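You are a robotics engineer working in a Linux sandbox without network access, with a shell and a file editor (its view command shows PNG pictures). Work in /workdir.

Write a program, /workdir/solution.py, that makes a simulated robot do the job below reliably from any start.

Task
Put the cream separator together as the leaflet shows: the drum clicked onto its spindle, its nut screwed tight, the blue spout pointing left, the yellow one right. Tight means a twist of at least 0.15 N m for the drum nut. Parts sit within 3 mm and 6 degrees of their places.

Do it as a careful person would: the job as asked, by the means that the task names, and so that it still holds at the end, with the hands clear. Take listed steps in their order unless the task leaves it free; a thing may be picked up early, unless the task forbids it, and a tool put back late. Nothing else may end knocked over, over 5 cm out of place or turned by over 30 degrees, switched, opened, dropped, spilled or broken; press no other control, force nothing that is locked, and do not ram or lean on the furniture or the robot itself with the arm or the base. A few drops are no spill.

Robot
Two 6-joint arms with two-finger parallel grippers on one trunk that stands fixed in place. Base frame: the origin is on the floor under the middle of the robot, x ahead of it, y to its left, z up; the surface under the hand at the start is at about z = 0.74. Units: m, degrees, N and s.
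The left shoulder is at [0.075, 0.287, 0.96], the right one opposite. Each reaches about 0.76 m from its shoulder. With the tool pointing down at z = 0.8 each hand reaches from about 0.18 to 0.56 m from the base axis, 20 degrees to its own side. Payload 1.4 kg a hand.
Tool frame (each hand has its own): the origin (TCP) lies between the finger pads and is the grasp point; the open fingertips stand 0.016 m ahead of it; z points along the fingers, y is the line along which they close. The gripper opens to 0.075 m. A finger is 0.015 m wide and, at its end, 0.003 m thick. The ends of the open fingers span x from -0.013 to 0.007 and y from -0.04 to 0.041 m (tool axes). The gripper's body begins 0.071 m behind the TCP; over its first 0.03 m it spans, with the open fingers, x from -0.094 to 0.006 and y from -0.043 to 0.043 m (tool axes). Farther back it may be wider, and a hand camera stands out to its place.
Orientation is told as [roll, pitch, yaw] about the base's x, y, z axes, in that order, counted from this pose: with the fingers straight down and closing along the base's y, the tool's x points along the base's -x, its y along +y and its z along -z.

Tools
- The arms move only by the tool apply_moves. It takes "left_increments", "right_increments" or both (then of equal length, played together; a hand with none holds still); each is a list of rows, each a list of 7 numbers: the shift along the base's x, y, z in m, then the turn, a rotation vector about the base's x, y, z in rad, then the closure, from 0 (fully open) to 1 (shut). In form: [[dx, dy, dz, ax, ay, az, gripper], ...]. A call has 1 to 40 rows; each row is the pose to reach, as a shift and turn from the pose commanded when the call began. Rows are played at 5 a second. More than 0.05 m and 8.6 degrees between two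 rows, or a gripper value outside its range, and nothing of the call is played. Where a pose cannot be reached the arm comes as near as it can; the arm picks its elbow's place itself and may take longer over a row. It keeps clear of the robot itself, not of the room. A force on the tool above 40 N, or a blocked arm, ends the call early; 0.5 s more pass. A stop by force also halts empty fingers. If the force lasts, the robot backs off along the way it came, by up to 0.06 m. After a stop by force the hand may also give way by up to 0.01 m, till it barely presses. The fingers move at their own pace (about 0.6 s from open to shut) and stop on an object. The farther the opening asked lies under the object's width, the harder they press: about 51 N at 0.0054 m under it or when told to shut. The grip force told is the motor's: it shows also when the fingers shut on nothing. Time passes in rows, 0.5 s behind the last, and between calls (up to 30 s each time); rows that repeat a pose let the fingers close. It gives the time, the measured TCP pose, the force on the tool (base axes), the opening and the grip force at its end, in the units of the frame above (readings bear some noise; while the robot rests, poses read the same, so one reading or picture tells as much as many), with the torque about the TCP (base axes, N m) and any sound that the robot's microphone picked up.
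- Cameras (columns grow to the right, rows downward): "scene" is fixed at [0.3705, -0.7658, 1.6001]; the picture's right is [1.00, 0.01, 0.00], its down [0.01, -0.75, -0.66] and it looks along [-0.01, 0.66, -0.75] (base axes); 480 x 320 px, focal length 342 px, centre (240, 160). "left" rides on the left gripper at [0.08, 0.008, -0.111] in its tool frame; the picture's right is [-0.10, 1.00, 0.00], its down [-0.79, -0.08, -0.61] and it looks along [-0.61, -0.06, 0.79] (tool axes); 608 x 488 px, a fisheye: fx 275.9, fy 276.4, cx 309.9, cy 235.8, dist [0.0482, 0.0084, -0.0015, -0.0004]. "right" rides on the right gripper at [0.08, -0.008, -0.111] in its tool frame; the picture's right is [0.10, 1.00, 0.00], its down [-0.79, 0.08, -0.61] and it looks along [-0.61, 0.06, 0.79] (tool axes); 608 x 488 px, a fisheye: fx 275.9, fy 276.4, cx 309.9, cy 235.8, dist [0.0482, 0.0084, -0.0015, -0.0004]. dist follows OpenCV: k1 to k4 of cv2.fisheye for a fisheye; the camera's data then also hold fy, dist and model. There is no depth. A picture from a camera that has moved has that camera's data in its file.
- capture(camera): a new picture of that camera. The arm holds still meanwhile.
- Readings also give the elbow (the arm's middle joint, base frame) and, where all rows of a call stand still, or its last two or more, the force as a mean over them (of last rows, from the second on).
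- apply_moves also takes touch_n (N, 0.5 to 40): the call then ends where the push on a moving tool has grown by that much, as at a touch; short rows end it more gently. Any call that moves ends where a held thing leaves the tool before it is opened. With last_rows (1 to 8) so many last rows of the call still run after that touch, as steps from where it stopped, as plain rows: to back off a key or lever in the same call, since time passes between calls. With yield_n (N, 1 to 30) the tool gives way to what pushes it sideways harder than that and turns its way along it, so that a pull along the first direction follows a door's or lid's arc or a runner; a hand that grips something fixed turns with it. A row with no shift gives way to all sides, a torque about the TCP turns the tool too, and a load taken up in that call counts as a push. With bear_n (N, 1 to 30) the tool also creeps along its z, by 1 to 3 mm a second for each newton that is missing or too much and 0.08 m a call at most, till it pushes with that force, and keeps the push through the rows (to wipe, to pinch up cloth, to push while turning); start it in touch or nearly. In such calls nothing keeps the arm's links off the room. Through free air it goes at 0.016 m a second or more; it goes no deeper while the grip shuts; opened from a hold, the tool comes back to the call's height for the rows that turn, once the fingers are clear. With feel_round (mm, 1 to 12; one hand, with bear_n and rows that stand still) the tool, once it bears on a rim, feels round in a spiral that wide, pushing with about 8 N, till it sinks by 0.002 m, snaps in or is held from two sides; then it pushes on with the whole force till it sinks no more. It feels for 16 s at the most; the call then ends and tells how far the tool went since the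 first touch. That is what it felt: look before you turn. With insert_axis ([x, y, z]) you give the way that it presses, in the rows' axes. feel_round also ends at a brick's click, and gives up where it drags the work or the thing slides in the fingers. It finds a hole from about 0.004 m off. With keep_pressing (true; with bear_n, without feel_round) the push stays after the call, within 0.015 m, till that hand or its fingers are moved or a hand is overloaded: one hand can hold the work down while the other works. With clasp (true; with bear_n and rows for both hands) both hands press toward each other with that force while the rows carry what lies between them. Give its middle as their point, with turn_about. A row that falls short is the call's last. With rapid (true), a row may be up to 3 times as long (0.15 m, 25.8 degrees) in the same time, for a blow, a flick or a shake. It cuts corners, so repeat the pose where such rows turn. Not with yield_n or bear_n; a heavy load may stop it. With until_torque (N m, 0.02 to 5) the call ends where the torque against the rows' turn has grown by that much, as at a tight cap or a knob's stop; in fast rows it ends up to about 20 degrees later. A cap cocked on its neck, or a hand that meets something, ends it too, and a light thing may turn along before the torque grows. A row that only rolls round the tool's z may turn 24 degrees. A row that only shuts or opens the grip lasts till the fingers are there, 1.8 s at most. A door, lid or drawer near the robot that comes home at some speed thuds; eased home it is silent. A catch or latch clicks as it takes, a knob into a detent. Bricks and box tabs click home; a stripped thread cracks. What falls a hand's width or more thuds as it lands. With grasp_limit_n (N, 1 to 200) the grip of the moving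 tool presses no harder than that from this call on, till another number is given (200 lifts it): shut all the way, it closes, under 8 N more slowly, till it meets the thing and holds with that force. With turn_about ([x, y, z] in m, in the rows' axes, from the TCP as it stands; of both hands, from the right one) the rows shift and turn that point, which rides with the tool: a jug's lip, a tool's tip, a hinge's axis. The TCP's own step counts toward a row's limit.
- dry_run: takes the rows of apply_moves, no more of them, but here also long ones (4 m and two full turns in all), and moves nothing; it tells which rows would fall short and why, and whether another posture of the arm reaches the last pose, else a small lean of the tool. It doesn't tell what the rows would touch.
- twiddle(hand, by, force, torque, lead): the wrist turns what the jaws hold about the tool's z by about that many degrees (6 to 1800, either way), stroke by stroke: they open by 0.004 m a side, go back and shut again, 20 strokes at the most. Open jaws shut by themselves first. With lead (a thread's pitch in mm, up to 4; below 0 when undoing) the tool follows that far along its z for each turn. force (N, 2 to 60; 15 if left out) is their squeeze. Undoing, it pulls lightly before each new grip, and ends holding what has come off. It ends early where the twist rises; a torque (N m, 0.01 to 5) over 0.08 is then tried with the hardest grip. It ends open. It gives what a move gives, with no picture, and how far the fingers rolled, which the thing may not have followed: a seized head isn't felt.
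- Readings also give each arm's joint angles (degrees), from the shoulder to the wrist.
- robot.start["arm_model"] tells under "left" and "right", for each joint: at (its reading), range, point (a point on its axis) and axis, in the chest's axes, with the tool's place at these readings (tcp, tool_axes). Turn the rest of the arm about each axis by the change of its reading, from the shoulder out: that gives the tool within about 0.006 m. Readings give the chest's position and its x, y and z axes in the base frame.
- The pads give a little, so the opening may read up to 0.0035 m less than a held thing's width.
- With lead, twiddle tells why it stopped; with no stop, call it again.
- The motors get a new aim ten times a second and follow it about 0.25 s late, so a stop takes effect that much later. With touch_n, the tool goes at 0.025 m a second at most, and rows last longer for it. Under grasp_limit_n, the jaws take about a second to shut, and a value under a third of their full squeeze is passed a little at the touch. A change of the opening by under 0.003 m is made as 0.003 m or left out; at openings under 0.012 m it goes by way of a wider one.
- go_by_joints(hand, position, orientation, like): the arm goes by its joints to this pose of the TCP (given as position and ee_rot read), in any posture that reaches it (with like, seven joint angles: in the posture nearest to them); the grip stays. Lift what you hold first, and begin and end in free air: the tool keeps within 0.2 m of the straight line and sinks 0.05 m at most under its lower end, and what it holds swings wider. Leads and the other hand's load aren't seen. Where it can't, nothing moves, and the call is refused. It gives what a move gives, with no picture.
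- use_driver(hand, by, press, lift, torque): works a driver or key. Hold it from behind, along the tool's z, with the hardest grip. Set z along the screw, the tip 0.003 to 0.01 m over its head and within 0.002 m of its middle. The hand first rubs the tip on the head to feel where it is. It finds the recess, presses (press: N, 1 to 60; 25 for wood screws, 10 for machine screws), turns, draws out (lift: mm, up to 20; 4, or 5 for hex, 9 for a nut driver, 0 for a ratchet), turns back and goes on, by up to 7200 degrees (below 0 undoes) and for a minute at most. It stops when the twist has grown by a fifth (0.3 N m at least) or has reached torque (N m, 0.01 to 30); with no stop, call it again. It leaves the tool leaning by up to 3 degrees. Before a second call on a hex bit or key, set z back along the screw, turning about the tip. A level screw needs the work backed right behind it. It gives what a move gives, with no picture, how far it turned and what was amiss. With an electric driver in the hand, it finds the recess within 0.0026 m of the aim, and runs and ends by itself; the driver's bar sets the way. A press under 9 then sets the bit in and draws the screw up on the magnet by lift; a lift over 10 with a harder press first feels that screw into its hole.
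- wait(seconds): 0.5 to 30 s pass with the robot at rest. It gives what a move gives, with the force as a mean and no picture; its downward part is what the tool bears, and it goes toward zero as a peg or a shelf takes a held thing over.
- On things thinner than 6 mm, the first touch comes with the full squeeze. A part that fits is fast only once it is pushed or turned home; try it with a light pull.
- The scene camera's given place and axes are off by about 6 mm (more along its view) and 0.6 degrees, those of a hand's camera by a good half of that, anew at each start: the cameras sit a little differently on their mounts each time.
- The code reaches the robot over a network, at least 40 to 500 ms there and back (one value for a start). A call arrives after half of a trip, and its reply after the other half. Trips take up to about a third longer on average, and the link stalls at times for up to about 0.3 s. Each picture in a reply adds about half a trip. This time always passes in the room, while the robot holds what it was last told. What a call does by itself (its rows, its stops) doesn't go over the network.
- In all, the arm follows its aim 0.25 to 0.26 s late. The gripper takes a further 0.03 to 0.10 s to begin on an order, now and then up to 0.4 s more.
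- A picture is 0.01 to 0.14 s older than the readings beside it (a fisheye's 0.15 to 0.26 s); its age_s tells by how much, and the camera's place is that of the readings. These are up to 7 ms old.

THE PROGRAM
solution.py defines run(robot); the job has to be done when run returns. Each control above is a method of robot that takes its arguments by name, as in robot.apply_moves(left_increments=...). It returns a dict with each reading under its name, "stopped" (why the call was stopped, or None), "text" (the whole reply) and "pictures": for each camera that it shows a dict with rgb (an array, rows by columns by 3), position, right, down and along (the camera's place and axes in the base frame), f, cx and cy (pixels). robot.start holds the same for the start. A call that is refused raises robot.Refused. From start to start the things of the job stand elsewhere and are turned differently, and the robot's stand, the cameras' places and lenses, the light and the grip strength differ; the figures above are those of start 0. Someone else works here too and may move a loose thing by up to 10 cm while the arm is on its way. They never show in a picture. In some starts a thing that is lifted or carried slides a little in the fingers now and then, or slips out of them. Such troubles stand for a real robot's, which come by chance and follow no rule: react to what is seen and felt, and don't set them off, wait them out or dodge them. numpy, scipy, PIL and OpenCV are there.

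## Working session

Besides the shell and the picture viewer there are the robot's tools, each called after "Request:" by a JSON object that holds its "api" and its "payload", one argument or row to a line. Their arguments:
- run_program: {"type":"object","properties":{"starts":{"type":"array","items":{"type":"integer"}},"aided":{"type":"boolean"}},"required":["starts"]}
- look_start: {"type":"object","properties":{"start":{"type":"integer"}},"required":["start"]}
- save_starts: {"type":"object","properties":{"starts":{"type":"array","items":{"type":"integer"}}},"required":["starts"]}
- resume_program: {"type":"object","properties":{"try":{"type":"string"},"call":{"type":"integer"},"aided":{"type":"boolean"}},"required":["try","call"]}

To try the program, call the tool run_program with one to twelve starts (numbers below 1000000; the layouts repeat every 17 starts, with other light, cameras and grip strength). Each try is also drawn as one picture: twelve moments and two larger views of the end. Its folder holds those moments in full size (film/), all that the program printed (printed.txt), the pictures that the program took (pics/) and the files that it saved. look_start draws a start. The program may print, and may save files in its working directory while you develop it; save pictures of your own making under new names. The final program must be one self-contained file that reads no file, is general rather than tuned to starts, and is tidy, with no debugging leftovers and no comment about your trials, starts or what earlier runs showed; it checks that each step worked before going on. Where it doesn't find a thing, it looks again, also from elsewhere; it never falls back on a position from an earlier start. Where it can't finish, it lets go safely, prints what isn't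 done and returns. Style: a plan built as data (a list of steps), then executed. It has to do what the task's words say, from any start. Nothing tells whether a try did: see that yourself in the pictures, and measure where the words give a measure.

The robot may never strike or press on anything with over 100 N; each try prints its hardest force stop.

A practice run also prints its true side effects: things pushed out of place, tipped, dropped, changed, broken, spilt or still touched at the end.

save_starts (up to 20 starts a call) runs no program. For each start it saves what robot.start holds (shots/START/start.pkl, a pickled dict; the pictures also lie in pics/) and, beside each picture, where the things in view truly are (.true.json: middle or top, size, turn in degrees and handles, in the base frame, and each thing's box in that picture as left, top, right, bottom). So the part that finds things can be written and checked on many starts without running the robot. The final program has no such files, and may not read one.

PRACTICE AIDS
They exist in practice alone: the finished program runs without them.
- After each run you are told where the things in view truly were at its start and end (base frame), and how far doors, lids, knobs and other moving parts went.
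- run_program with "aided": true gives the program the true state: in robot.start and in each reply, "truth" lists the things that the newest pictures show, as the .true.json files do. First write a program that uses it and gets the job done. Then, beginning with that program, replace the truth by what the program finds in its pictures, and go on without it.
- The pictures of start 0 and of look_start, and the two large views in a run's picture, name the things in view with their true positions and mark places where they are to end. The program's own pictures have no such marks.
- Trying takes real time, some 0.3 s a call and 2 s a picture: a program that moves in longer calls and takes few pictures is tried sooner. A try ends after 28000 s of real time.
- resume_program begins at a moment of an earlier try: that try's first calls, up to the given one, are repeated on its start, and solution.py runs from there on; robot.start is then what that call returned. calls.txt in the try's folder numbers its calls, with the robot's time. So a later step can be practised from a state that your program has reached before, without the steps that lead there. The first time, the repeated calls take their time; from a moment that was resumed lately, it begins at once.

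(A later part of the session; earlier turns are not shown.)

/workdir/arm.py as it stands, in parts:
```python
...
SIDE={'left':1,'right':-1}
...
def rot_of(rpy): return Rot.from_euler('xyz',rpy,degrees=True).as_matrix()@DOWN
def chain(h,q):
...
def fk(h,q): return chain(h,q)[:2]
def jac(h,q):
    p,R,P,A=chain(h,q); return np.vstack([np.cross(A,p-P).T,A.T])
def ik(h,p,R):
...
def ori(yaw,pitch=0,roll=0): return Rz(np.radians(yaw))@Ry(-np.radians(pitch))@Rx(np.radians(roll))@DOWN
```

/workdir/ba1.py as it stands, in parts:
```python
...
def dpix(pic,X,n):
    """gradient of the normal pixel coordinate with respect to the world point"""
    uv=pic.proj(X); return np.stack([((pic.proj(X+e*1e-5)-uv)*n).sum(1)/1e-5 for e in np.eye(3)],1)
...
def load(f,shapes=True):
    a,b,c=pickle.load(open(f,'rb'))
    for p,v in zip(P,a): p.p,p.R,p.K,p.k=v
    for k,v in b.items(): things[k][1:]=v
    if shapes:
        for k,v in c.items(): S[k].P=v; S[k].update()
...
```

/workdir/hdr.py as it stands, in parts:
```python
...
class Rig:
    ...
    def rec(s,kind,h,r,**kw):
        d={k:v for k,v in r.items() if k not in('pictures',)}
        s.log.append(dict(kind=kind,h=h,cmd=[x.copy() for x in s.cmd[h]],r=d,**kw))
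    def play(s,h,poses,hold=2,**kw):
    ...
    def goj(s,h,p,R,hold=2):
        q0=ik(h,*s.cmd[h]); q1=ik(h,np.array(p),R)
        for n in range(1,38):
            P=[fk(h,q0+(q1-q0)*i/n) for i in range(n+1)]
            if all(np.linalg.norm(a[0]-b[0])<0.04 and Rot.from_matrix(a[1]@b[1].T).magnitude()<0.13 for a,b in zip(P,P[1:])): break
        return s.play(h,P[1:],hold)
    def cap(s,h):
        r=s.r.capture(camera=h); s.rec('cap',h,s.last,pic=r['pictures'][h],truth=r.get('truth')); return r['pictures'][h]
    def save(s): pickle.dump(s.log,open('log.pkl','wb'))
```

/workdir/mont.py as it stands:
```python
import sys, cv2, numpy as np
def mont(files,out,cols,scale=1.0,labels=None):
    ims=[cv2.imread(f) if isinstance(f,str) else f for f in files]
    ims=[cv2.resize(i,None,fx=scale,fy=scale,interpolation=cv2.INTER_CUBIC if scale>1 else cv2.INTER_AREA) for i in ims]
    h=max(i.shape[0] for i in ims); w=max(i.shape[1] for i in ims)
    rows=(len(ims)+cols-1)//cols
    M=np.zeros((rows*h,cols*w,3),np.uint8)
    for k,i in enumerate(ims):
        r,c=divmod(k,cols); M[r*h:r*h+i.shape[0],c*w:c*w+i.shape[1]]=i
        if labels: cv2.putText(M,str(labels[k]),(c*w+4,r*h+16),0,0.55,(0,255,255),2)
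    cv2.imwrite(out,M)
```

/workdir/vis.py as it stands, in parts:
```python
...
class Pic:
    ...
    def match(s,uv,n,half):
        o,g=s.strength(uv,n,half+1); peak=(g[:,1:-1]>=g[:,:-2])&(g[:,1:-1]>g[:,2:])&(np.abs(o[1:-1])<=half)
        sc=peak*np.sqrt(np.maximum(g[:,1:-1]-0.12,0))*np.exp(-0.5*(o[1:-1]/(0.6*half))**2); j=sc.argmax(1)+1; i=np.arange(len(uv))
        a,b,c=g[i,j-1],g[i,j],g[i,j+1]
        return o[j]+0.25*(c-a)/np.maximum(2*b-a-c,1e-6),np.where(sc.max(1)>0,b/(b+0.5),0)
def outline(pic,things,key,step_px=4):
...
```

View /workdir/v/a.png

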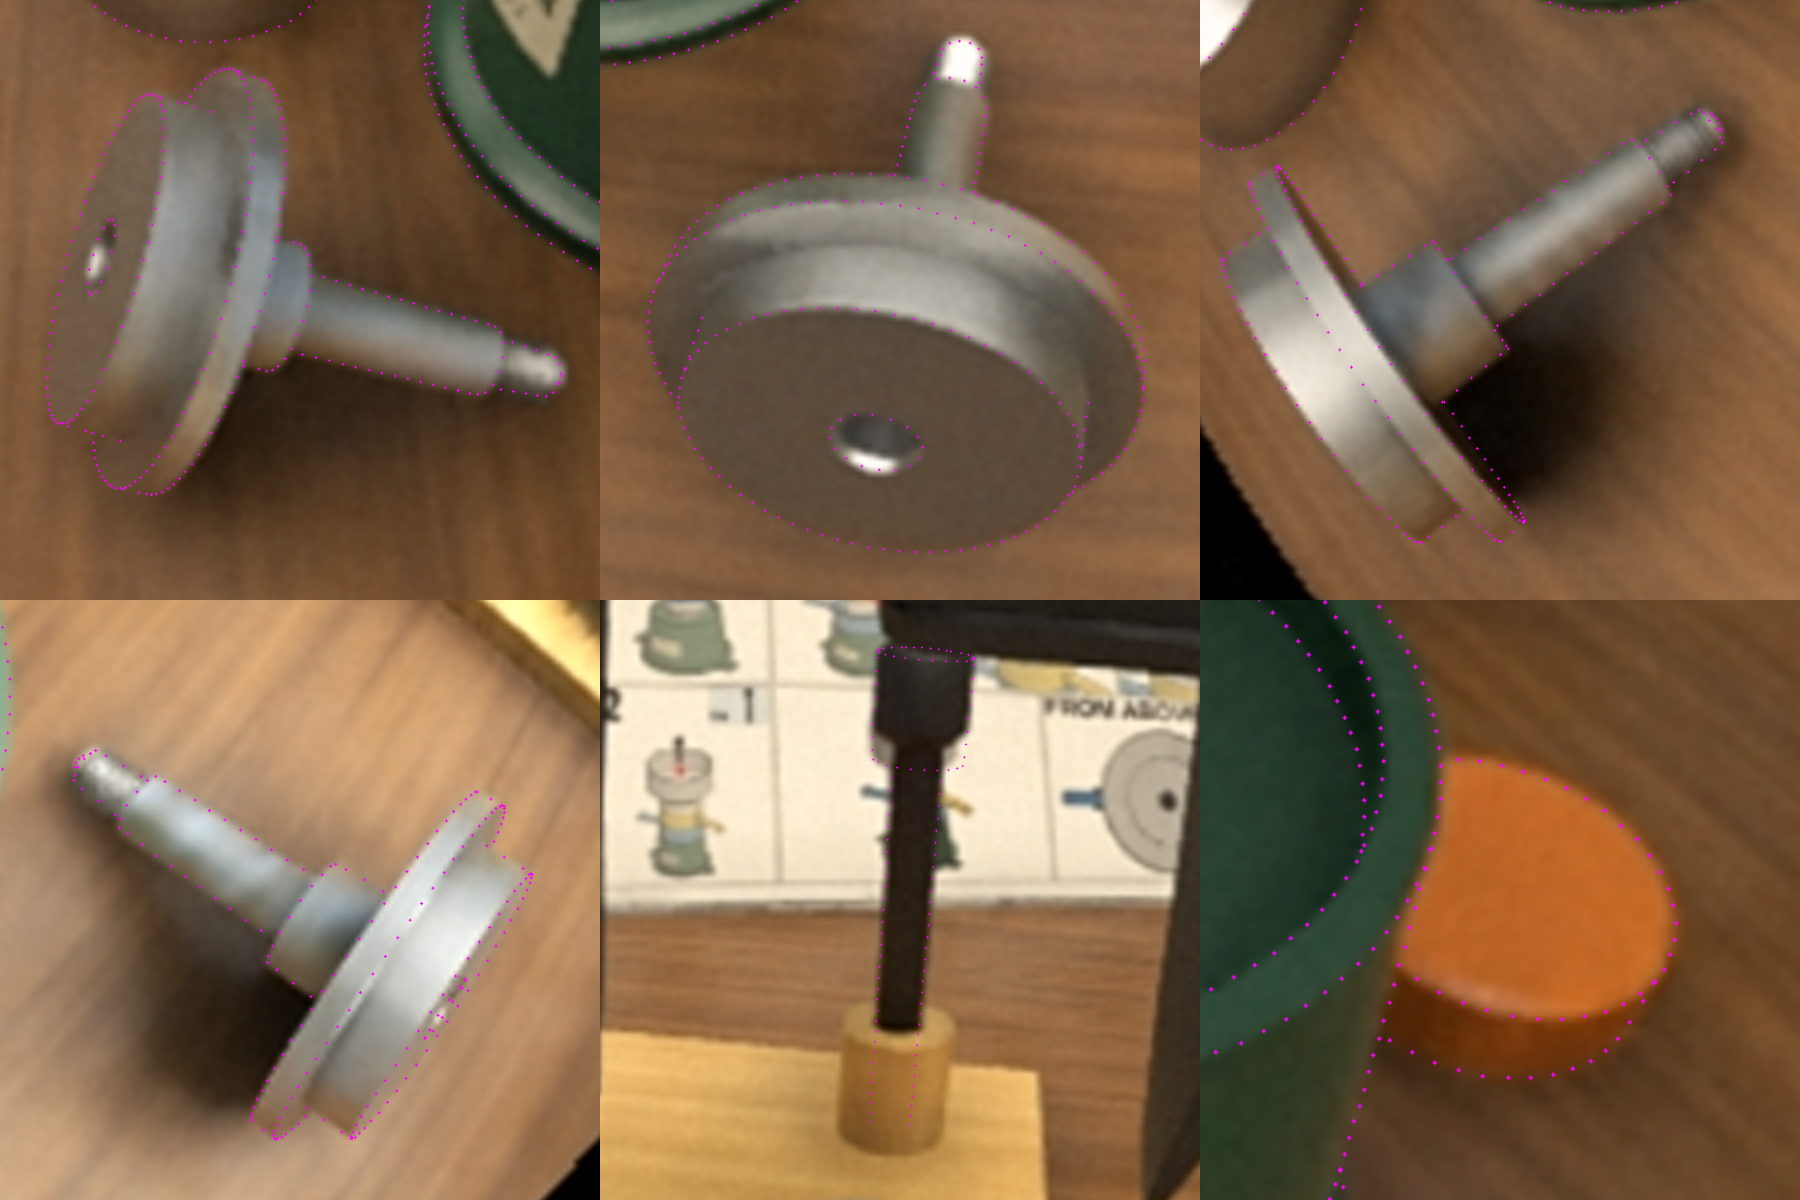

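```bash
cd /workdir; cat > cal0.py <<'E'
from ev import *
from scipy.optimize import least_squares
load('ba_d.pkl')
# information matrix of each camera
for pic in P:
    H=np.zeros((6,6))
    for k in things:
        X,uv,n,I,Xl=outline(pic,things,k)
        if len(X)<5: continue
        d,w=pic.match(uv,n,1.5); G=dpix(pic,X,n); J=np.hstack([-G,-np.cross(X-pic.p,G)]); H+=J.T@(J*w[:,None])
    pic.cov=np.linalg.inv(H/0.8**2+np.eye(6))
    h=pic.h; pic.tp=np.array(pic.r[h+'_position']); pic.tR=rot_of(pic.r[h+'_ee_rot'])
for h in SIDE:
    A=np.array([np.r_[p.tR.T@(p.p0-p.tp)*1000,np.degrees(Rot.from_matrix(p.tR.T@p.R0).as_rotvec())] for p in P if p.h==h]); print(h,A.mean(0),A.std(0))
    print(np.round(Rot.from_rotvec(np.radians(A[:,3:].mean(0))).as_matrix(),5).tolist())
pickle.dump([dict(h=p.h,p=p.p,R=p.R,p0=p.p0,R0=p.R0,tp=p.tp,tR=p.tR,cov=p.cov,cmd=p.cmd,r=p.r) for p in P],open('cams0.pkl','wb'))
E
python3 cal0.py; cat > cal1.py <<'E'
import pickle,sys
from arm import *
from scipy.optimize import least_squares
np.set_printoptions(suppress=True,linewidth=200,precision=2)
D=pickle.load(open('cams0.pkl','rb'))
def grav(h,q):
    p,R,P,A=chain(h,q); pts=[(P[1]+P[2])/2,(P[2]+P[3])/2,P[3],P[4],P[4]+R@[0,0,0.07]]; m=[1.2,0.9,0.4,0.4,0.6]; first=[1,2,3,4,5]
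    return np.array([sum(mm*A[j]@np.cross(x-P[j],[0,0,-9.81]) for x,mm,f in zip(pts,m,first) if f>=j) for j in range(6)])
for h in SIDE:
    E=[d for d in D if d['h']==h]
    cp=np.mean([d['tR'].T@(d['p0']-d['tp']) for d in E],0); cR=Rot.from_matrix([d['tR'].T@d['R0'] for d in E]).mean().as_matrix()
    for d in E:
        R=d['R0']@cR.T; d['q']=ik(h,d['p0']-R@cp,R); d['q2']=ik(h,d['tp'],d['tR']); d['qc']=ik(h,*d['cmd']); d['g']=grav(h,d['q']); d['W']=np.linalg.cholesky(np.linalg.inv(d['cov']+np.diag([3e-4]*3+[1e-3]*3)**2)).T
    print('q diff',np.degrees(np.std([d['q']-d['q2'] for d in E],0)))
    for name,mask in [('offsets+mount',[1,1,0,0,0]),('+flex',[1,1,1,0,0]),('+flex+base',[1,1,1,1,0]),('+flex+lash',[1,1,1,0,1]),('all',[1,1,1,1,1])]:
        sig=np.r_[[.03]*6,[.003]*3+[.005]*3,[.01]*6,[.003]*3+[.005]*3,[.5]*6]*np.repeat(mask,6)
        def err(x):
            x=x*sig; out=[]
            for d in E:
                p,R=fk(h,d['q']+x[:6]+x[12:18]*d['g']+x[24:30]*(d['qc']-d['q'])); p=p+R@(cp+x[6:9]); R=R@Rot.from_rotvec(x[9:12]).as_matrix()@cR
                B=Rot.from_rotvec(x[21:24]).as_matrix(); o=np.array([0.06,0.3*SIDE[h],0.9]); p=B@(p-o)+o+x[18:21]; R=B@R
                out.append(np.r_[d['p']-p,Rot.from_matrix(d['R']@R.T).as_rotvec()])
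            return np.array(out)
        r=least_squares(lambda x:np.r_[np.concatenate([d['W']@e for d,e in zip(E,err(x))]),x],np.zeros(30),loss='soft_l1'); e=err(r.x)*np.r_[[1000]*3,[57.3]*3]; x=r.x*sig
        print(h,name,round(r.cost),'mad',np.median(np.abs(e),0)*1.48); print('    off',np.degrees(x[:6]),'mount',x[6:9]*1000,np.degrees(x[9:12]),'flex',np.degrees(x[12:18]),'base',x[18:21]*1000,np.degrees(x[21:24]),'lash',x[24:])
        if name=='+flex':
            for d,ee in list(zip(E,e))[:22]: print('       ',ee,np.degrees(np.linalg.solve(jac(h,d['q']),np.r_[ee[:3]/1000+np.cross(ee[3:]/57.3,d['tp']-d['p']),ee[3:]/57.3])),np.degrees(d['qc']-d['q']))
E
python3 cal1.py
```

```text
left [  79.72    7.61 -110.99  -28.41  -31.38   91.8 ] [0.5  0.63 0.75 0.07 0.2  0.17]
[[-0.09817, -0.78715, -0.60889], [0.99517, -0.07745, -0.06033], [0.00033, -0.61187, 0.79096]]
right [  79.94   -7.11 -110.77  -30.54  -27.67   81.16] [0.35 0.47 0.2  0.07 0.12 0.14]
[[0.09677, -0.78763, -0.6085], [0.99531, 0.07627, 0.05955], [-0.00049, -0.6114, 0.79132]]
q diff [0.08 0.1  0.09 0.22 0.15 0.15]
left offsets+mount 299 mad [0.74 0.88 0.69 0.17 0.12 0.27]
    off [ 0.91  0.05  0.27 -0.84  2.34  0.23] mount [-1.56  0.77 -2.77] [-0.04  0.32 -0.02] flex [0. 0. 0. 0. 0. 0.] base [0. 0. 0.] [0. 0. 0.] lash [0. 0. 0. 0. 0. 0.]
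left +flex 257 mad [0.48 0.74 0.47 0.08 0.06 0.26]
    off [ 0.96 -0.59  0.49 -0.64  2.31  0.28] mount [-2.68  0.89 -1.16] [-0.1   0.18 -0.03] flex [ 0.    0.05 -0.02  0.34  4.    0.  ] base [0. 0. 0.] [0. 0. 0.] lash [0. 0. 0. 0. 0. 0.]
        [-0.26 -1.1  -0.34  0.06 -0.03 -0.04] [ 0.16  0.07 -0.04 -0.04  0.09  0.11] [ 0.14  1.26  0.28 -0.71  0.1  -0.21]
        [ 0.45  0.06 -0.47  0.01 -0.01  0.11] [-0.07  0.1  -0.06 -0.05  0.01  0.05] [ 0.24  1.    1.02 -1.01  0.36  0.34]
        [ 0.7  -0.76  0.26  0.14 -0.03  0.06] [ 0.1   0.23 -0.28  0.1   0.2   0.06] [ 0.04  0.82  0.67 -1.    0.32  0.12]
        [ 0.57 -1.1  -0.4   0.03 -0.    0.22] [ 0.02  0.27 -0.27  0.01  0.03  0.24] [ 0.39  1.12  0.54 -0.83  0.21 -0.46]
        [ 0.31 -2.26  0.15  0.15 -0.03  0.18] [ 0.35  0.41 -0.39 -0.04  0.28  0.47] [ 0.42  0.4   0.86 -0.96 -0.61 -0.31]
        [-0.19 -0.27  0.29 -0.24  0.04 -0.24] [ 0.1  -0.04 -0.01  0.08 -0.25 -0.14] [-0.12  1.46  0.19 -0.77  0.71  0.7 ]
        [ 0.04  0.39  0.02 -0.2  -0.    0.06] [-0.17 -0.01 -0.01  0.   -0.22 -0.07] [ 0.06  0.87  0.54 -0.95  0.73  0.17]
        [-1.83  0.21  0.16 -0.23 -0.2  -0.22] [-0.13 -0.34  0.4  -0.21 -0.27 -0.34] [-0.36  0.99  0.37 -0.61  0.17  0.  ]
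        [ 0.02 -0.6  -0.04 -0.04  0.13  0.16] [ 0.07  0.15 -0.16  0.13 -0.07  0.24] [ 0.18  0.57  1.03 -0.97  0.33 -0.49]
        [-0.92 -0.1  -0.09 -0.18 -0.03 -0.22] [ 0.05 -0.25  0.41 -0.19 -0.19 -0.17] [-0.15  1.19  0.75 -0.63  0.23  0.62]
        [ 0.08 -0.22  0.23 -0.04  0.01 -0.19] [ 0.08 -0.01 -0.05  0.07 -0.08 -0.08] [-0.49  0.97  0.63 -0.99 -0.32  0.16]
        [-1.99  0.18 -0.32  0.01 -0.19 -0.2 ] [-0.04 -0.43  0.68 -0.47 -0.04 -0.24] [-0.58  1.06  0.72 -0.88  0.55 -0.01]
        [-2.19 -0.28 -0.38 -0.1  -0.12 -0.04] [-0.09 -0.84  1.59 -0.82 -0.16 -0.1 ] [-0.16  1.45  0.43 -0.87 -0.21 -0.35]
        [-1.99  0.3  -0.4   0.02 -0.21  0.18] [-0.2  -0.45  0.81 -0.56 -0.08  0.01] [-0.28  1.13  0.73 -1.18 -0.63 -0.4 ]
        [-0.73  1.01  0.03 -0.15 -0.04 -0.08] [-0.12 -0.53  0.97 -0.49 -0.21 -0.14] [-0.02  1.1  -1.11  0.89  0.56  0.42]
        [-0.26  2.25  0.18  0.02  0.1  -0.04] [-0.24 -0.07  0.09  0.09 -0.15 -0.23] [ 0.48 -0.11  1.13 -1.21  0.4   0.87]
        [0.07 1.57 0.77 0.14 0.02 0.13] [-0.2  -0.05 -0.12  0.21  0.04 -0.15] [ 0.44  0.52  0.77 -1.2   0.13  0.67]
        [-0.24 -0.67  0.02  0.04 -0.13 -0.17] [ 0.13 -0.07  0.1  -0.13  0.07 -0.07] [-0.01  0.46  1.11 -1.38  0.5   0.51]
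        [-0.32 -0.96  0.26  0.06  0.04 -0.3 ] [ 0.26  0.08 -0.14  0.12  0.03 -0.06] [-0.02 -1.35  1.73  0.41  0.96  0.83]
        [-0.02 -0.49 -0.48  0.26 -0.2   0.21] [ 0.1   0.01  0.09 -0.11  0.42  0.14] [ 0.42  0.29  0.34 -0.96 -0.23 -0.39]
        [-0.38 -2.25  0.08  0.31 -0.11  0.33] [ 0.46  0.29 -0.23 -0.01  0.66  0.55] [ 0.92 -0.14  0.55 -1.18 -0.3   0.04]
        [-0.13  0.14  0.37  0.02 -0.01  0.04] [-0.02 -0.04 -0.04  0.08  0.03  0.01] [ 0.36  0.82  0.73 -0.86  0.99  0.62]
left +flex+base 195 mad [0.3  0.62 0.27 0.07 0.06 0.27]
    off [ 0.69 -0.12  0.05 -0.49  2.31  0.05] mount [-3.03  1.61 -0.34] [ 0.05  0.18 -0.03] flex [0.   0.04 0.02 0.37 3.41 0.  ] base [-1.36 -2.11 -0.01] [-0.02 -0.33 -0.02] lash [0. 0. 0. 0. 0. 0.]
left +flex+lash 202 mad [0.56 1.04 0.32 0.13 0.06 0.08]
    off [ 1.01 -0.69  0.68 -0.68  2.36  0.3 ] mount [-2.95  1.01 -1.03] [-0.12  0.19 -0.03] flex [-0.    0.06 -0.05  0.37  1.17  0.  ] base [ 0. -0.  0.] [ 0.  0. -0.] lash [-0.31 -0.03 -0.03 -0.07 -0.26 -0.25]
left all 122 mad [0.25 0.63 0.23 0.04 0.07 0.1 ]
    off [ 0.75  0.15 -0.15 -0.5   2.39  0.08] mount [-3.45  1.68 -0.48] [ 0.05  0.22 -0.03] flex [0.   0.04 0.02 0.3  0.27 0.  ] base [-2.25 -1.72 -0.29] [-0.04 -0.4  -0.02] lash [-0.35 -0.04 -0.02 -0.07 -0.24 -0.23]
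q diff [0.07 0.08 0.13 0.09 0.15 0.13]
right offsets+mount 259 mad [0.64 1.05 0.59 0.28 0.11 0.16]
    off [ 0.33  0.16  0.08 -0.3   1.02  0.07] mount [-0.67 -1.5  -0.17] [ 0.27 -0.31  0.03] flex [0. 0. 0. 0. 0. 0.] base [0. 0. 0.] [0. 0. 0.] lash [0. 0. 0. 0. 0. 0.]
right +flex 228 mad [0.3  0.98 0.65 0.25 0.09 0.17]
    off [ 0.35 -0.62  0.13 -0.37  0.98  0.08] mount [-1.54 -1.34  0.69] [ 0.38 -0.28  0.03] flex [0.   0.07 0.04 0.35 2.53 0.  ] base [0. 0. 0.] [0. 0. 0.] lash [0. 0. 0. 0. 0. 0.]
        [-0.41  0.91 -1.05 -0.25 -0.02 -0.05] [ 0.13  0.24 -0.12  0.05  0.21  0.15] [ 0.23 -0.4   1.55 -1.42  0.62 -0.12]
        [-0.68  1.01 -0.46 -0.28 -0.16  0.01] [ 0.19  0.14 -0.1   0.05  0.31  0.17] [-0.36  0.93  1.03 -0.84 -0.54 -0.46]
        [ 0.87 -0.2  -0.76 -0.52 -0.13 -0.13] [-0.02  0.36 -0.28  0.23  0.44 -0.11] [ 0.28 -0.48  1.2  -1.21 -0.66 -0.5 ]
        [ 0.02  0.43 -1.01 -0.17  0.05  0.05] [ 0.06  0.24 -0.13  0.04  0.08  0.01] [-0.32  0.84  1.22 -1.1   0.38  0.41]
        [-0.05 -0.07 -0.98 -0.07  0.03  0.1 ] [ 0.02  0.13  0.04 -0.11  0.03 -0.08] [-0.38  1.17  0.48 -0.77  0.32  0.48]
        [-0.2  -0.71 -1.19  0.02 -0.03  0.03] [-0.06 -0.03  0.33 -0.33  0.01 -0.09] [-0.35  0.95  0.77 -0.93  0.32  0.05]
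        [ 0.08  0.04 -0.44 -0.52 -0.13 -0.26] [ 0.02  0.35 -0.16  0.11  0.47  0.2 ] [ 0.04  0.89  1.   -0.93 -0.67 -0.51]
        [ 0.26  0.54 -0.45  0.02  0.06  0.  ] [ 0.05  0.18 -0.1  -0.04 -0.05  0.05] [-0.33  0.83  0.83 -0.91  0.42  0.27]
        [0.29 1.1  0.22 0.32 0.01 0.03] [ 0.13  0.05 -0.13  0.03 -0.31  0.1 ] [-0.11  0.86  0.56 -0.63  0.09 -0.35]
        [0.14 0.66 0.07 0.3  0.   0.02] [ 0.04  0.02 -0.05  0.06 -0.26  0.15] [-0.15  0.86  0.71 -1.26 -0.56 -0.49]
        [-0.03  0.25  0.44  0.19 -0.06  0.05] [ 0.03 -0.09 -0.   -0.03 -0.15 -0.02] [-0.2   0.86  1.04 -0.83  0.62  0.58]
        [ 1.01 -0.92  0.22  0.02 -0.06  0.  ] [-0.19  0.04 -0.13  0.02 -0.08 -0.18] [ 0.14  0.71  1.01 -0.91  0.55  0.43]
        [ 0.35 -0.35  0.63  0.1  -0.16  0.06] [-0.05 -0.13  0.03 -0.08 -0.06 -0.09] [-0.28  1.07  1.29 -1.42 -0.52 -0.68]
        [-0.11 -1.1   0.51 -0.06 -0.06 -0.18] [-0.17 -0.15  0.1   0.01  0.08 -0.  ] [ 0.28 -0.44  0.93 -1.12 -0.3   0.34]
        [-0.14 -1.15  1.48  0.26 -0.14 -0.19] [-0.25 -0.09 -0.27  0.23 -0.27 -0.06] [-0.1   0.98  0.62 -0.69 -0.5  -0.51]
        [-0.13  0.28  0.45  0.27 -0.    0.11] [-0.03 -0.06 -0.06  0.13 -0.3   0.04] [-0.23 -0.04  0.83 -0.99 -0.51 -0.46]
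        [-0.11 -0.55  0.48  0.28 -0.22  0.03] [-0.16 -0.16  0.   -0.1  -0.29 -0.09] [ 0.3   0.93 -1.27  0.92  0.35  0.7 ]
        [-1.67  0.99  0.2  -0.13 -0.13  0.08] [ 0.31 -0.24  0.3  -0.09  0.26  0.14] [-0.04  0.55 -1.1   0.73  0.17 -0.73]
        [-0.67  1.77 -0.07 -0.34 -0.01 -0.19] [ 0.44  0.22 -0.13  0.07  0.54  0.41] [ 0.18 -1.11  1.33 -0.09 -0.69 -0.81]
        [-0.57  0.95  0.09  0.15  0.02  0.2 ] [ 0.23 -0.05  0.04 -0.01 -0.14  0.07] [-0.18  0.53  0.96 -0.95  0.44  0.35]
        [ 0.03  0.41  1.04 -0.84 -0.47  0.34] [ 0.45 -0.09 -0.34  0.19  0.93 -0.14] [-0.47  0.86  0.44 -0.97 -0.93  0.59]
        [ 0.12 -0.78  0.11  0.22  0.05 -0.15] [-0.24 -0.02  0.03 -0.01 -0.24 -0.03] [-0.33 -0.41 -0.44  0.06  0.13 -0.84]
right +flex+base 155 mad [0.17 0.82 0.27 0.09 0.06 0.18]
    off [ 0.29  0.29  0.04 -0.45  0.68  0.1 ] mount [-1.73 -1.62 -0.27] [ 0.38 -0.06  0.03] flex [ 0.    0.04  0.04  0.23  0.4  -0.  ] base [ 0.31 -0.27 -1.23] [-0.02 -0.8   0.01] lash [0. 0. 0. 0. 0. 0.]
right +flex+lash 196 mad [0.56 0.76 0.44 0.21 0.1  0.14]
    off [ 0.27 -0.71  0.61 -0.22  0.95  0.06] mount [-1.78 -0.92  1.25] [ 0.34 -0.39  0.02] flex [-0.    0.08 -0.07  0.44  2.92 -0.  ] base [ 0.  0. -0.] [ 0.  0. -0.] lash [-0.26 -0.09 -0.03  0.   -0.21 -0.14]
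right all 93 mad [0.21 0.38 0.2  0.05 0.05 0.09]
    off [ 0.12  0.35  0.17 -0.21  0.57 -0.01] mount [-2.27 -1.16  0.01] [ 0.33 -0.17  0.02] flex [ 0.    0.04 -0.02  0.27  0.34 -0.  ] base [-0.1  -0.08 -1.96] [-0.07 -0.91  0.  ] lash [-0.41 -0.05 -0.04 -0.04 -0.25 -0.19]
```

```bash
cd /workdir; cat > exp1.py <<'E'
import os,time
def run(robot):
    G=Rig(robot)
    print(os.getcwd(),os.path.exists('/workdir/arm.py'),os.cpu_count())
    t=time.time(); a=np.random.rand(600,600); [a@a for _ in range(10)]; print(time.time()-t)
    G.goj('right',[0.25,-0.5,1.03],ori(-45,15))
    h='left'
    G.goj(h,[0.40,0.1,0.92],ori(-30,10))
    for i in range(3):
        G.cap(h); r=robot.wait(seconds=[0.5,2,5][i]); G.last=r; G.rec('wait',h,r)
    G.cap(h)
    q=ik(h,*G.cmd[h]); sg=np.array([1,1,1,-1,1,1])
    for d in (1,-1):
        for i in range(36):
            q=q+d*sg*np.radians(0.08 if d>0 else 0.1); G.play(h,[fk(h,q)],hold=0); G.log[-1]['tag']='tiny'
    rng=np.random.default_rng(0); band=np.radians([.35,.9,.85,.95,.6,.55]); q0=q.copy()
    for n,a0,a1 in [(12,1.6,0.5),(24,1.6,0.6),(12,2.5,0.8)]:
      for i in range(6):
        q=q0+np.radians(rng.normal(size=6)*0.4)
        G.play(h,[fk(h,q+sg*band*a*(-1)**k) for k,a in enumerate(np.linspace(a0,a1,n))]+[fk(h,q)],hold=1); G.log[-1]['tag']=f'dither{n}{a0}'
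    for n in (2,6,20):
      for i in range(8):
        q1=q0+np.radians(rng.normal(size=6)*0.4); qa=q1-sg*np.radians(2.5)
        G.play(h,[fk(h,qa)],hold=1)
        G.play(h,[fk(h,qa+(q1-qa)*(k+1)/n) for k in range(n)],hold=1); G.log[-1]['tag']=f'ramp{n}'
    for h in SIDE:
        G.goj(h,[0.45,0.35*SIDE[h],0.95],ori(0,60))
        for g in (0,0.25,0.5,0.75,1,0):
            G.g[h]=g; G.play(h,[G.cmd[h]],hold=4); G.cap(h); print(g,G.last[h+'_width'],G.last[h+'_grip_force'])
    G.save()
E
cat arm.py hdr.py exp1.py > solution.py
```

```text
(no output)
```

Request:
{"api": "run_program", "payload": {
  "starts": [0,6]
}}

```text
start 0: the program ran to its end; ended at 285 s after 173 calls; force stops 0; side effects: none; picture: runs/006_start0/film.png
truly, at the start (base frame, m): cone disc middle [0.255, -0.142, 0.771], turned -91.0 degrees; cone disc middle [0.253, -0.23, 0.771], turned -91.0 degrees; cone disc middle [0.252, -0.318, 0.771], turned -91.0 degrees; cone disc middle [0.343, -0.144, 0.771], turned -91.0 degrees; cone disc middle [0.341, -0.232, 0.771], turned -91.0 degrees; cone disc middle [0.34, -0.32, 0.771], turned -91.0 degrees; top disc middle [0.431, -0.145, 0.777], turned -91.0 degrees; drum hood middle [0.281, 0.127, 0.769], turned 82.0 degrees; skim spout middle [0.282, 0.287, 0.765], turned 91.0 degrees; cream spout middle [0.423, 0.311, 0.765], turned 93.0 degrees; float chamber middle [0.503, 0.524, 0.758], turned 24.0 degrees; milk float middle [0.524, 0.069, 0.748], turned -125.0 degrees; milk tank middle [0.603, 0.228, 0.79], turned -100.0 degrees; tank stopper middle [0.428, -0.321, 0.813], turned -91.0 degrees; drum bottom middle [0.3, -0.002, 0.762], turned -9.0 degrees; drum nut middle [0.512, -0.134, 0.746], turned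 -156.0 degrees
truly, at the end (base frame, m): cone disc middle [0.255, -0.142, 0.771], turned -91.0 degrees; cone disc middle [0.253, -0.23, 0.771], turned -91.0 degrees; cone disc middle [0.252, -0.318, 0.771], turned -91.0 degrees; cone disc middle [0.341, -0.232, 0.771], turned -91.0 degrees; cone disc middle [0.34, -0.32, 0.771], turned -91.0 degrees; top disc middle [0.431, -0.145, 0.777], turned -91.0 degrees; drum hood middle [0.281, 0.127, 0.769], turned 82.0 degrees; skim spout middle [0.282, 0.287, 0.765], turned 91.0 degrees; cream spout middle [0.423, 0.311, 0.765], turned 93.0 degrees; float chamber middle [0.503, 0.524, 0.758], turned 24.0 degrees; milk float middle [0.524, 0.069, 0.748], turned -125.0 degrees; milk tank middle [0.603, 0.228, 0.79], turned -100.0 degrees; tank stopper middle [0.428, -0.321, 0.813], turned -91.0 degrees; drum bottom middle [0.3, -0.002, 0.762], turned -9.0 degrees; drum nut middle [0.512, -0.134, 0.746], turned -156.0 degrees; drying board middle [0.341, -0.232, 0.762], turned -91.0 degrees
/workdir/runs/006_start0 True 2
0.0707707405090332
0 0.075 0.2
0.25 0.0561 0.1
0.5 0.0381 0.0
0.75 0.0189 0.1
1 0.0 39.2
0 0.075 0.1
0 0.075 0.0
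0.25 0.0561 0.0
0.5 0.0381 0.1
0.75 0.0189 0.1
1 0.0 38.9
0 0.075 0.1

start 6: the program ran to its end; ended at 312 s after 173 calls; force stops 0; side effects: none; picture: runs/006_start6/film.png
truly, at the start (base frame, m): cone disc middle [0.328, -0.198, 0.771], turned -100.0 degrees; cone disc middle [0.313, -0.285, 0.771], turned -100.0 degrees; cone disc middle [0.297, -0.371, 0.771], turned -100.0 degrees; cone disc middle [0.414, -0.213, 0.771], turned -100.0 degrees; cone disc middle [0.399, -0.3, 0.771], turned -100.0 degrees; cone disc middle [0.384, -0.387, 0.771], turned -100.0 degrees; top disc middle [0.501, -0.229, 0.777], turned -100.0 degrees; drum hood middle [0.266, 0.139, 0.769], turned -64.0 degrees; skim spout middle [0.283, 0.427, 0.765], turned 80.0 degrees; cream spout middle [0.464, 0.209, 0.765], turned 105.0 degrees; float chamber middle [0.566, 0.42, 0.758], turned -70.0 degrees; milk float middle [0.304, 0.041, 0.748], turned 17.0 degrees; milk tank middle [0.662, 0.092, 0.79], turned -86.0 degrees; tank stopper middle [0.471, -0.402, 0.813], turned -100.0 degrees; drum bottom middle [0.321, -0.077, 0.784], turned -71.0 degrees; drum nut middle [0.527, 0.053, 0.746], turned -11.0 degrees
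truly, at the end (base frame, m): cone disc middle [0.328, -0.198, 0.771], turned -100.0 degrees; cone disc middle [0.313, -0.285, 0.771], turned -100.0 degrees; cone disc middle [0.297, -0.371, 0.771], turned -100.0 degrees; cone disc middle [0.414, -0.213, 0.771], turned -100.0 degrees; cone disc middle [0.399, -0.3, 0.771], turned -100.0 degrees; cone disc middle [0.384, -0.387, 0.771], turned -100.0 degrees; top disc middle [0.501, -0.229, 0.777], turned -100.0 degrees; drum hood middle [0.266, 0.139, 0.769], turned -64.0 degrees; skim spout middle [0.283, 0.427, 0.765], turned 80.0 degrees; cream spout middle [0.464, 0.209, 0.765], turned 105.0 degrees; float chamber middle [0.566, 0.42, 0.758], turned -70.0 degrees; milk float middle [0.304, 0.041, 0.748], turned 17.0 degrees; milk tank middle [0.662, 0.092, 0.79], turned -86.0 degrees; tank stopper middle [0.471, -0.402, 0.813], turned -100.0 degrees; drum bottom middle [0.321, -0.077, 0.784], turned -71.0 degrees; drum nut middle [0.527, 0.053, 0.746], turned -11.0 degrees
/workdir/runs/006_start6 True 2
0.07199692726135254
0 0.0749 0.2
0.25 0.0562 0.1
0.5 0.0378 0.1
0.75 0.0191 0.1
1 0.0 40.7
0 0.0749 0.2
0 0.0749 0.0
0.25 0.0562 0.0
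0.5 0.0378 0.0
0.75 0.0191 0.1
1 0.0 40.7
0 0.0749 0.0
```

```bash
cd /workdir; python3 - <<'E'
import pickle,cv2
from arm import *
np.set_printoptions(suppress=True,linewidth=200,precision=2)
im=np.full((900,1800,3),255,np.uint8)
for si,s in enumerate((0,6)):
    L=pickle.load(open(f'runs/006_start{s}/log.pkl','rb')); h='left'
    for e in L[1:9]:
        r=e['r']; tp=np.array(r[h+'_position']); tR=rot_of(r[h+'_ee_rot'])
        print(e['kind'],r['t'],tp*1000,r[h+'_ee_rot'],(e['pic']['position']*1000,tR.T@(e['pic']['position']-tp)*1000) if 'pic' in e else '')
    Q=lambda e:(np.degrees(ik(h,*e['cmd'])),np.degrees(ik(h,np.array(e['r'][h+'_position']),rot_of(e['r'][h+'_ee_rot']))))
    T=np.array([Q(e) for e in L if e.get('tag')=='tiny'])
    for j in range(6):
        c=T[:,0,j]-T[0,0,j]; m=T[:,1,j]-T[0,0,j]; sg=-1 if j==3 else 1
        for v,col in ((c,(0,0,0)),(m,(0,0,255))):
            cv2.polylines(im,[np.int32(np.c_[j*300+np.arange(len(c))*4+5,si*450+330-v*sg*100])],False,col,1)
    cv2.imwrite('v/a.png',im)
    for tag in sorted({e.get('tag','') for e in L}-{'','tiny'}):
        E=[e for e in L if e.get('tag')==tag]; T=np.array([Q(e) for e in E]); d=T[:,0]-T[:,1]; dp=np.array([e['cmd'][0]-e['r'][h+'_position'] for e in E])*1000
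        print(tag,'mean',d.mean(0),'std',d.std(0),'pos',dp.mean(0),dp.std(0))
E
```

```text
move 5.4 [392.4 103.7 922.2] [0.2, -9.2, -29.6] 
cap 5.4 [392.4 103.7 922.2] [0.2, -9.2, -29.6] (array([ 312.6,  157.9, 1019.2]), array([  79.41,    8.1 , -111.1 ]))
wait 6.9 [392.8 103.7 922.3] [0.2, -9.2, -29.8] 
cap 6.9 [392.8 103.7 922.3] [0.2, -9.2, -29.8] (array([ 312.8,  157.9, 1019.2]), array([  79.63,    7.66, -111.03]))
wait 9.9 [393.2 103.6 922.4] [0.2, -9.3, -29.8] 
cap 9.9 [393.2 103.6 922.4] [0.2, -9.3, -29.8] (array([ 313.1,  157.9, 1019.2]), array([  79.58,    7.7 , -111.1 ]))
wait 15.8 [393.8 103.4 922.6] [0.2, -9.4, -29.7] 
cap 15.8 [393.8 103.4 922.6] [0.2, -9.4, -29.7] (array([ 313.6,  157.6, 1019.3]), array([  79.43,    7.73, -111.14]))
dither121.6 mean [-0.12 -0.87  0.03 -0.01 -0.4  -0.2 ] std [0.22 0.17 0.19 0.21 0.15 0.15] pos [ 0.3  -0.39  5.58] [1.4  1.09 1.82]
dither122.5 mean [-0.09 -0.48  0.35 -0.18 -0.24 -0.05] std [0.14 0.38 0.43 0.08 0.13 0.15] pos [-0.5   0.28  1.66] [1.59 1.16 2.39]
dither241.6 mean [ 0.04 -0.55 -0.11 -0.06 -0.16 -0.02] std [0.12 0.31 0.15 0.18 0.29 0.2 ] pos [ 0.62 -1.2   4.08] [0.75 0.45 2.53]
ramp2 mean [ 0.41  1.04  0.58 -0.85  0.72  0.72] std [0.15 0.31 0.65 0.37 0.08 0.16] pos [-0.25 -1.38 -9.37] [1.41 1.36 1.08]
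ramp20 mean [ 0.42  0.79  0.8  -0.76  0.68  0.65] std [0.09 0.17 0.14 0.11 0.1  0.08] pos [-1.39 -0.81 -8.72] [0.25 0.51 0.8 ]
ramp6 mean [ 0.33  0.77  0.86 -0.85  0.59  0.6 ] std [0.16 0.16 0.23 0.2  0.11 0.16] pos [-1.12 -0.54 -8.86] [0.89 0.74 0.66]
move 5.5 [391.6 102.  920.7] [-0.4, -8.9, -29.4] 
cap 5.5 [391.6 102.  920.7] [-0.4, -8.9, -29.4] (array([ 311.5,  157. , 1018. ]), array([  80.57,    7.82, -111.16]))
wait 7.4 [392.  102.  920.8] [-0.4, -9.0, -29.6] 
cap 7.4 [392.  102.  920.8] [-0.4, -9.0, -29.6] (array([ 311.7,  157. , 1018. ]), array([  80.59,    7.38, -111.23]))
wait 10.8 [392.6 102.  921.1] [-0.4, -9.1, -29.6] 
cap 10.8 [392.6 102.  921.1] [-0.4, -9.1, -29.6] (array([ 312. ,  157. , 1018.1]), array([  80.68,    7.23, -111.21]))
wait 17.1 [393.1 102.  921.3] [-0.4, -9.2, -29.6] 
cap 17.1 [393.1 102.  921.3] [-0.4, -9.2, -29.6] (array([ 312.6,  157. , 1018.1]), array([  80.43,    7.28, -111.14]))
dither121.6 mean [-0.09 -0.95 -0.28  0.03 -0.42 -0.24] std [0.2  0.23 0.16 0.23 0.13 0.14] pos [ 1.33 -1.24  7.47] [1.55 1.54 1.74]
dither122.5 mean [-0.08 -0.39 -0.3   0.08 -0.33 -0.14] std [0.12 0.35 0.25 0.23 0.09 0.16] pos [ 0.98 -0.92  3.91] [0.44 0.77 2.73]
dither241.6 mean [ 0.02 -0.66 -0.15  0.   -0.26 -0.07] std [0.11 0.36 0.21 0.14 0.25 0.23] pos [ 0.55 -1.28  4.97] [0.9  0.84 1.41]
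ramp2 mean [ 0.13  0.86  0.92 -0.93  0.54  0.64] std [0.1  0.2  0.25 0.23 0.08 0.11] pos [-0.51  0.5  -9.74] [0.69 0.38 1.02]
ramp20 mean [ 0.27  0.79  0.76 -0.67  0.34  0.49] std [0.09 0.21 0.33 0.2  0.13 0.14] pos [-1.47 -0.59 -8.5 ] [0.68 0.36 1.18]
ramp6 mean [ 0.21  0.77  0.99 -0.93  0.39  0.66] std [0.09 0.14 0.3  0.23 0.08 0.1 ] pos [-1.22 -0.28 -9.39] [0.53 0.58 0.78]
```

View /workdir/v/a.png

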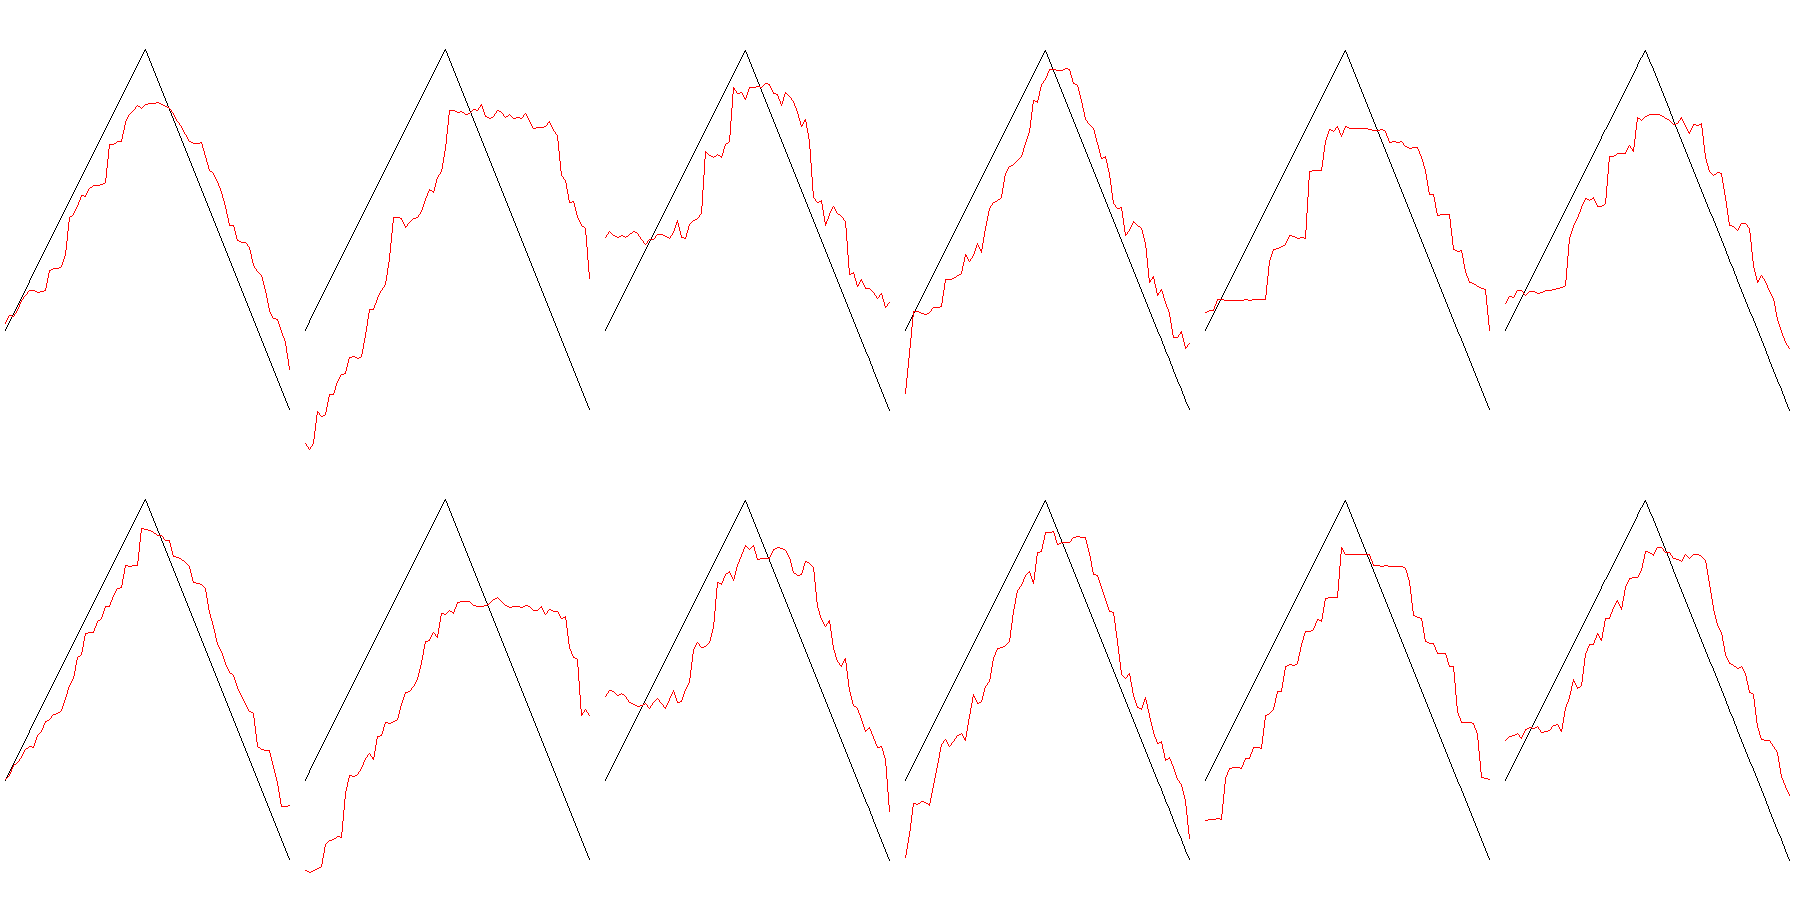

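```bash
cd /workdir; python3 - <<'E'
import pickle,cv2,numpy as np
from mont import mont
L=pickle.load(open('runs/006_start0/log.pkl','rb'))
C=[e for e in L if e['kind']=='cap'][4:]
def g(e):
    im=np.uint8(255*(e['pic']['rgb'][140:440,70:550,::-1]/255.)**0.55); im=cv2.resize(im,None,fx=2,fy=2,interpolation=cv2.INTER_CUBIC)
    for u in range(100,550,50): cv2.putText(im,str(u),((u-70)*2-12,12),0,0.4,(0,0,255),1); cv2.line(im,((u-70)*2,14),((u-70)*2,22),(0,0,255))
    for v in range(150,440,50): cv2.putText(im,str(v),(0,(v-140)*2+4),0,0.4,(0,0,255),1); cv2.line(im,(26,(v-140)*2),(34,(v-140)*2),(0,0,255))
    return im
mont([g(C[i]) for i in (0,6,2,8,4,10)],'v/a.png',2)
E
```

```text
(no output)
```

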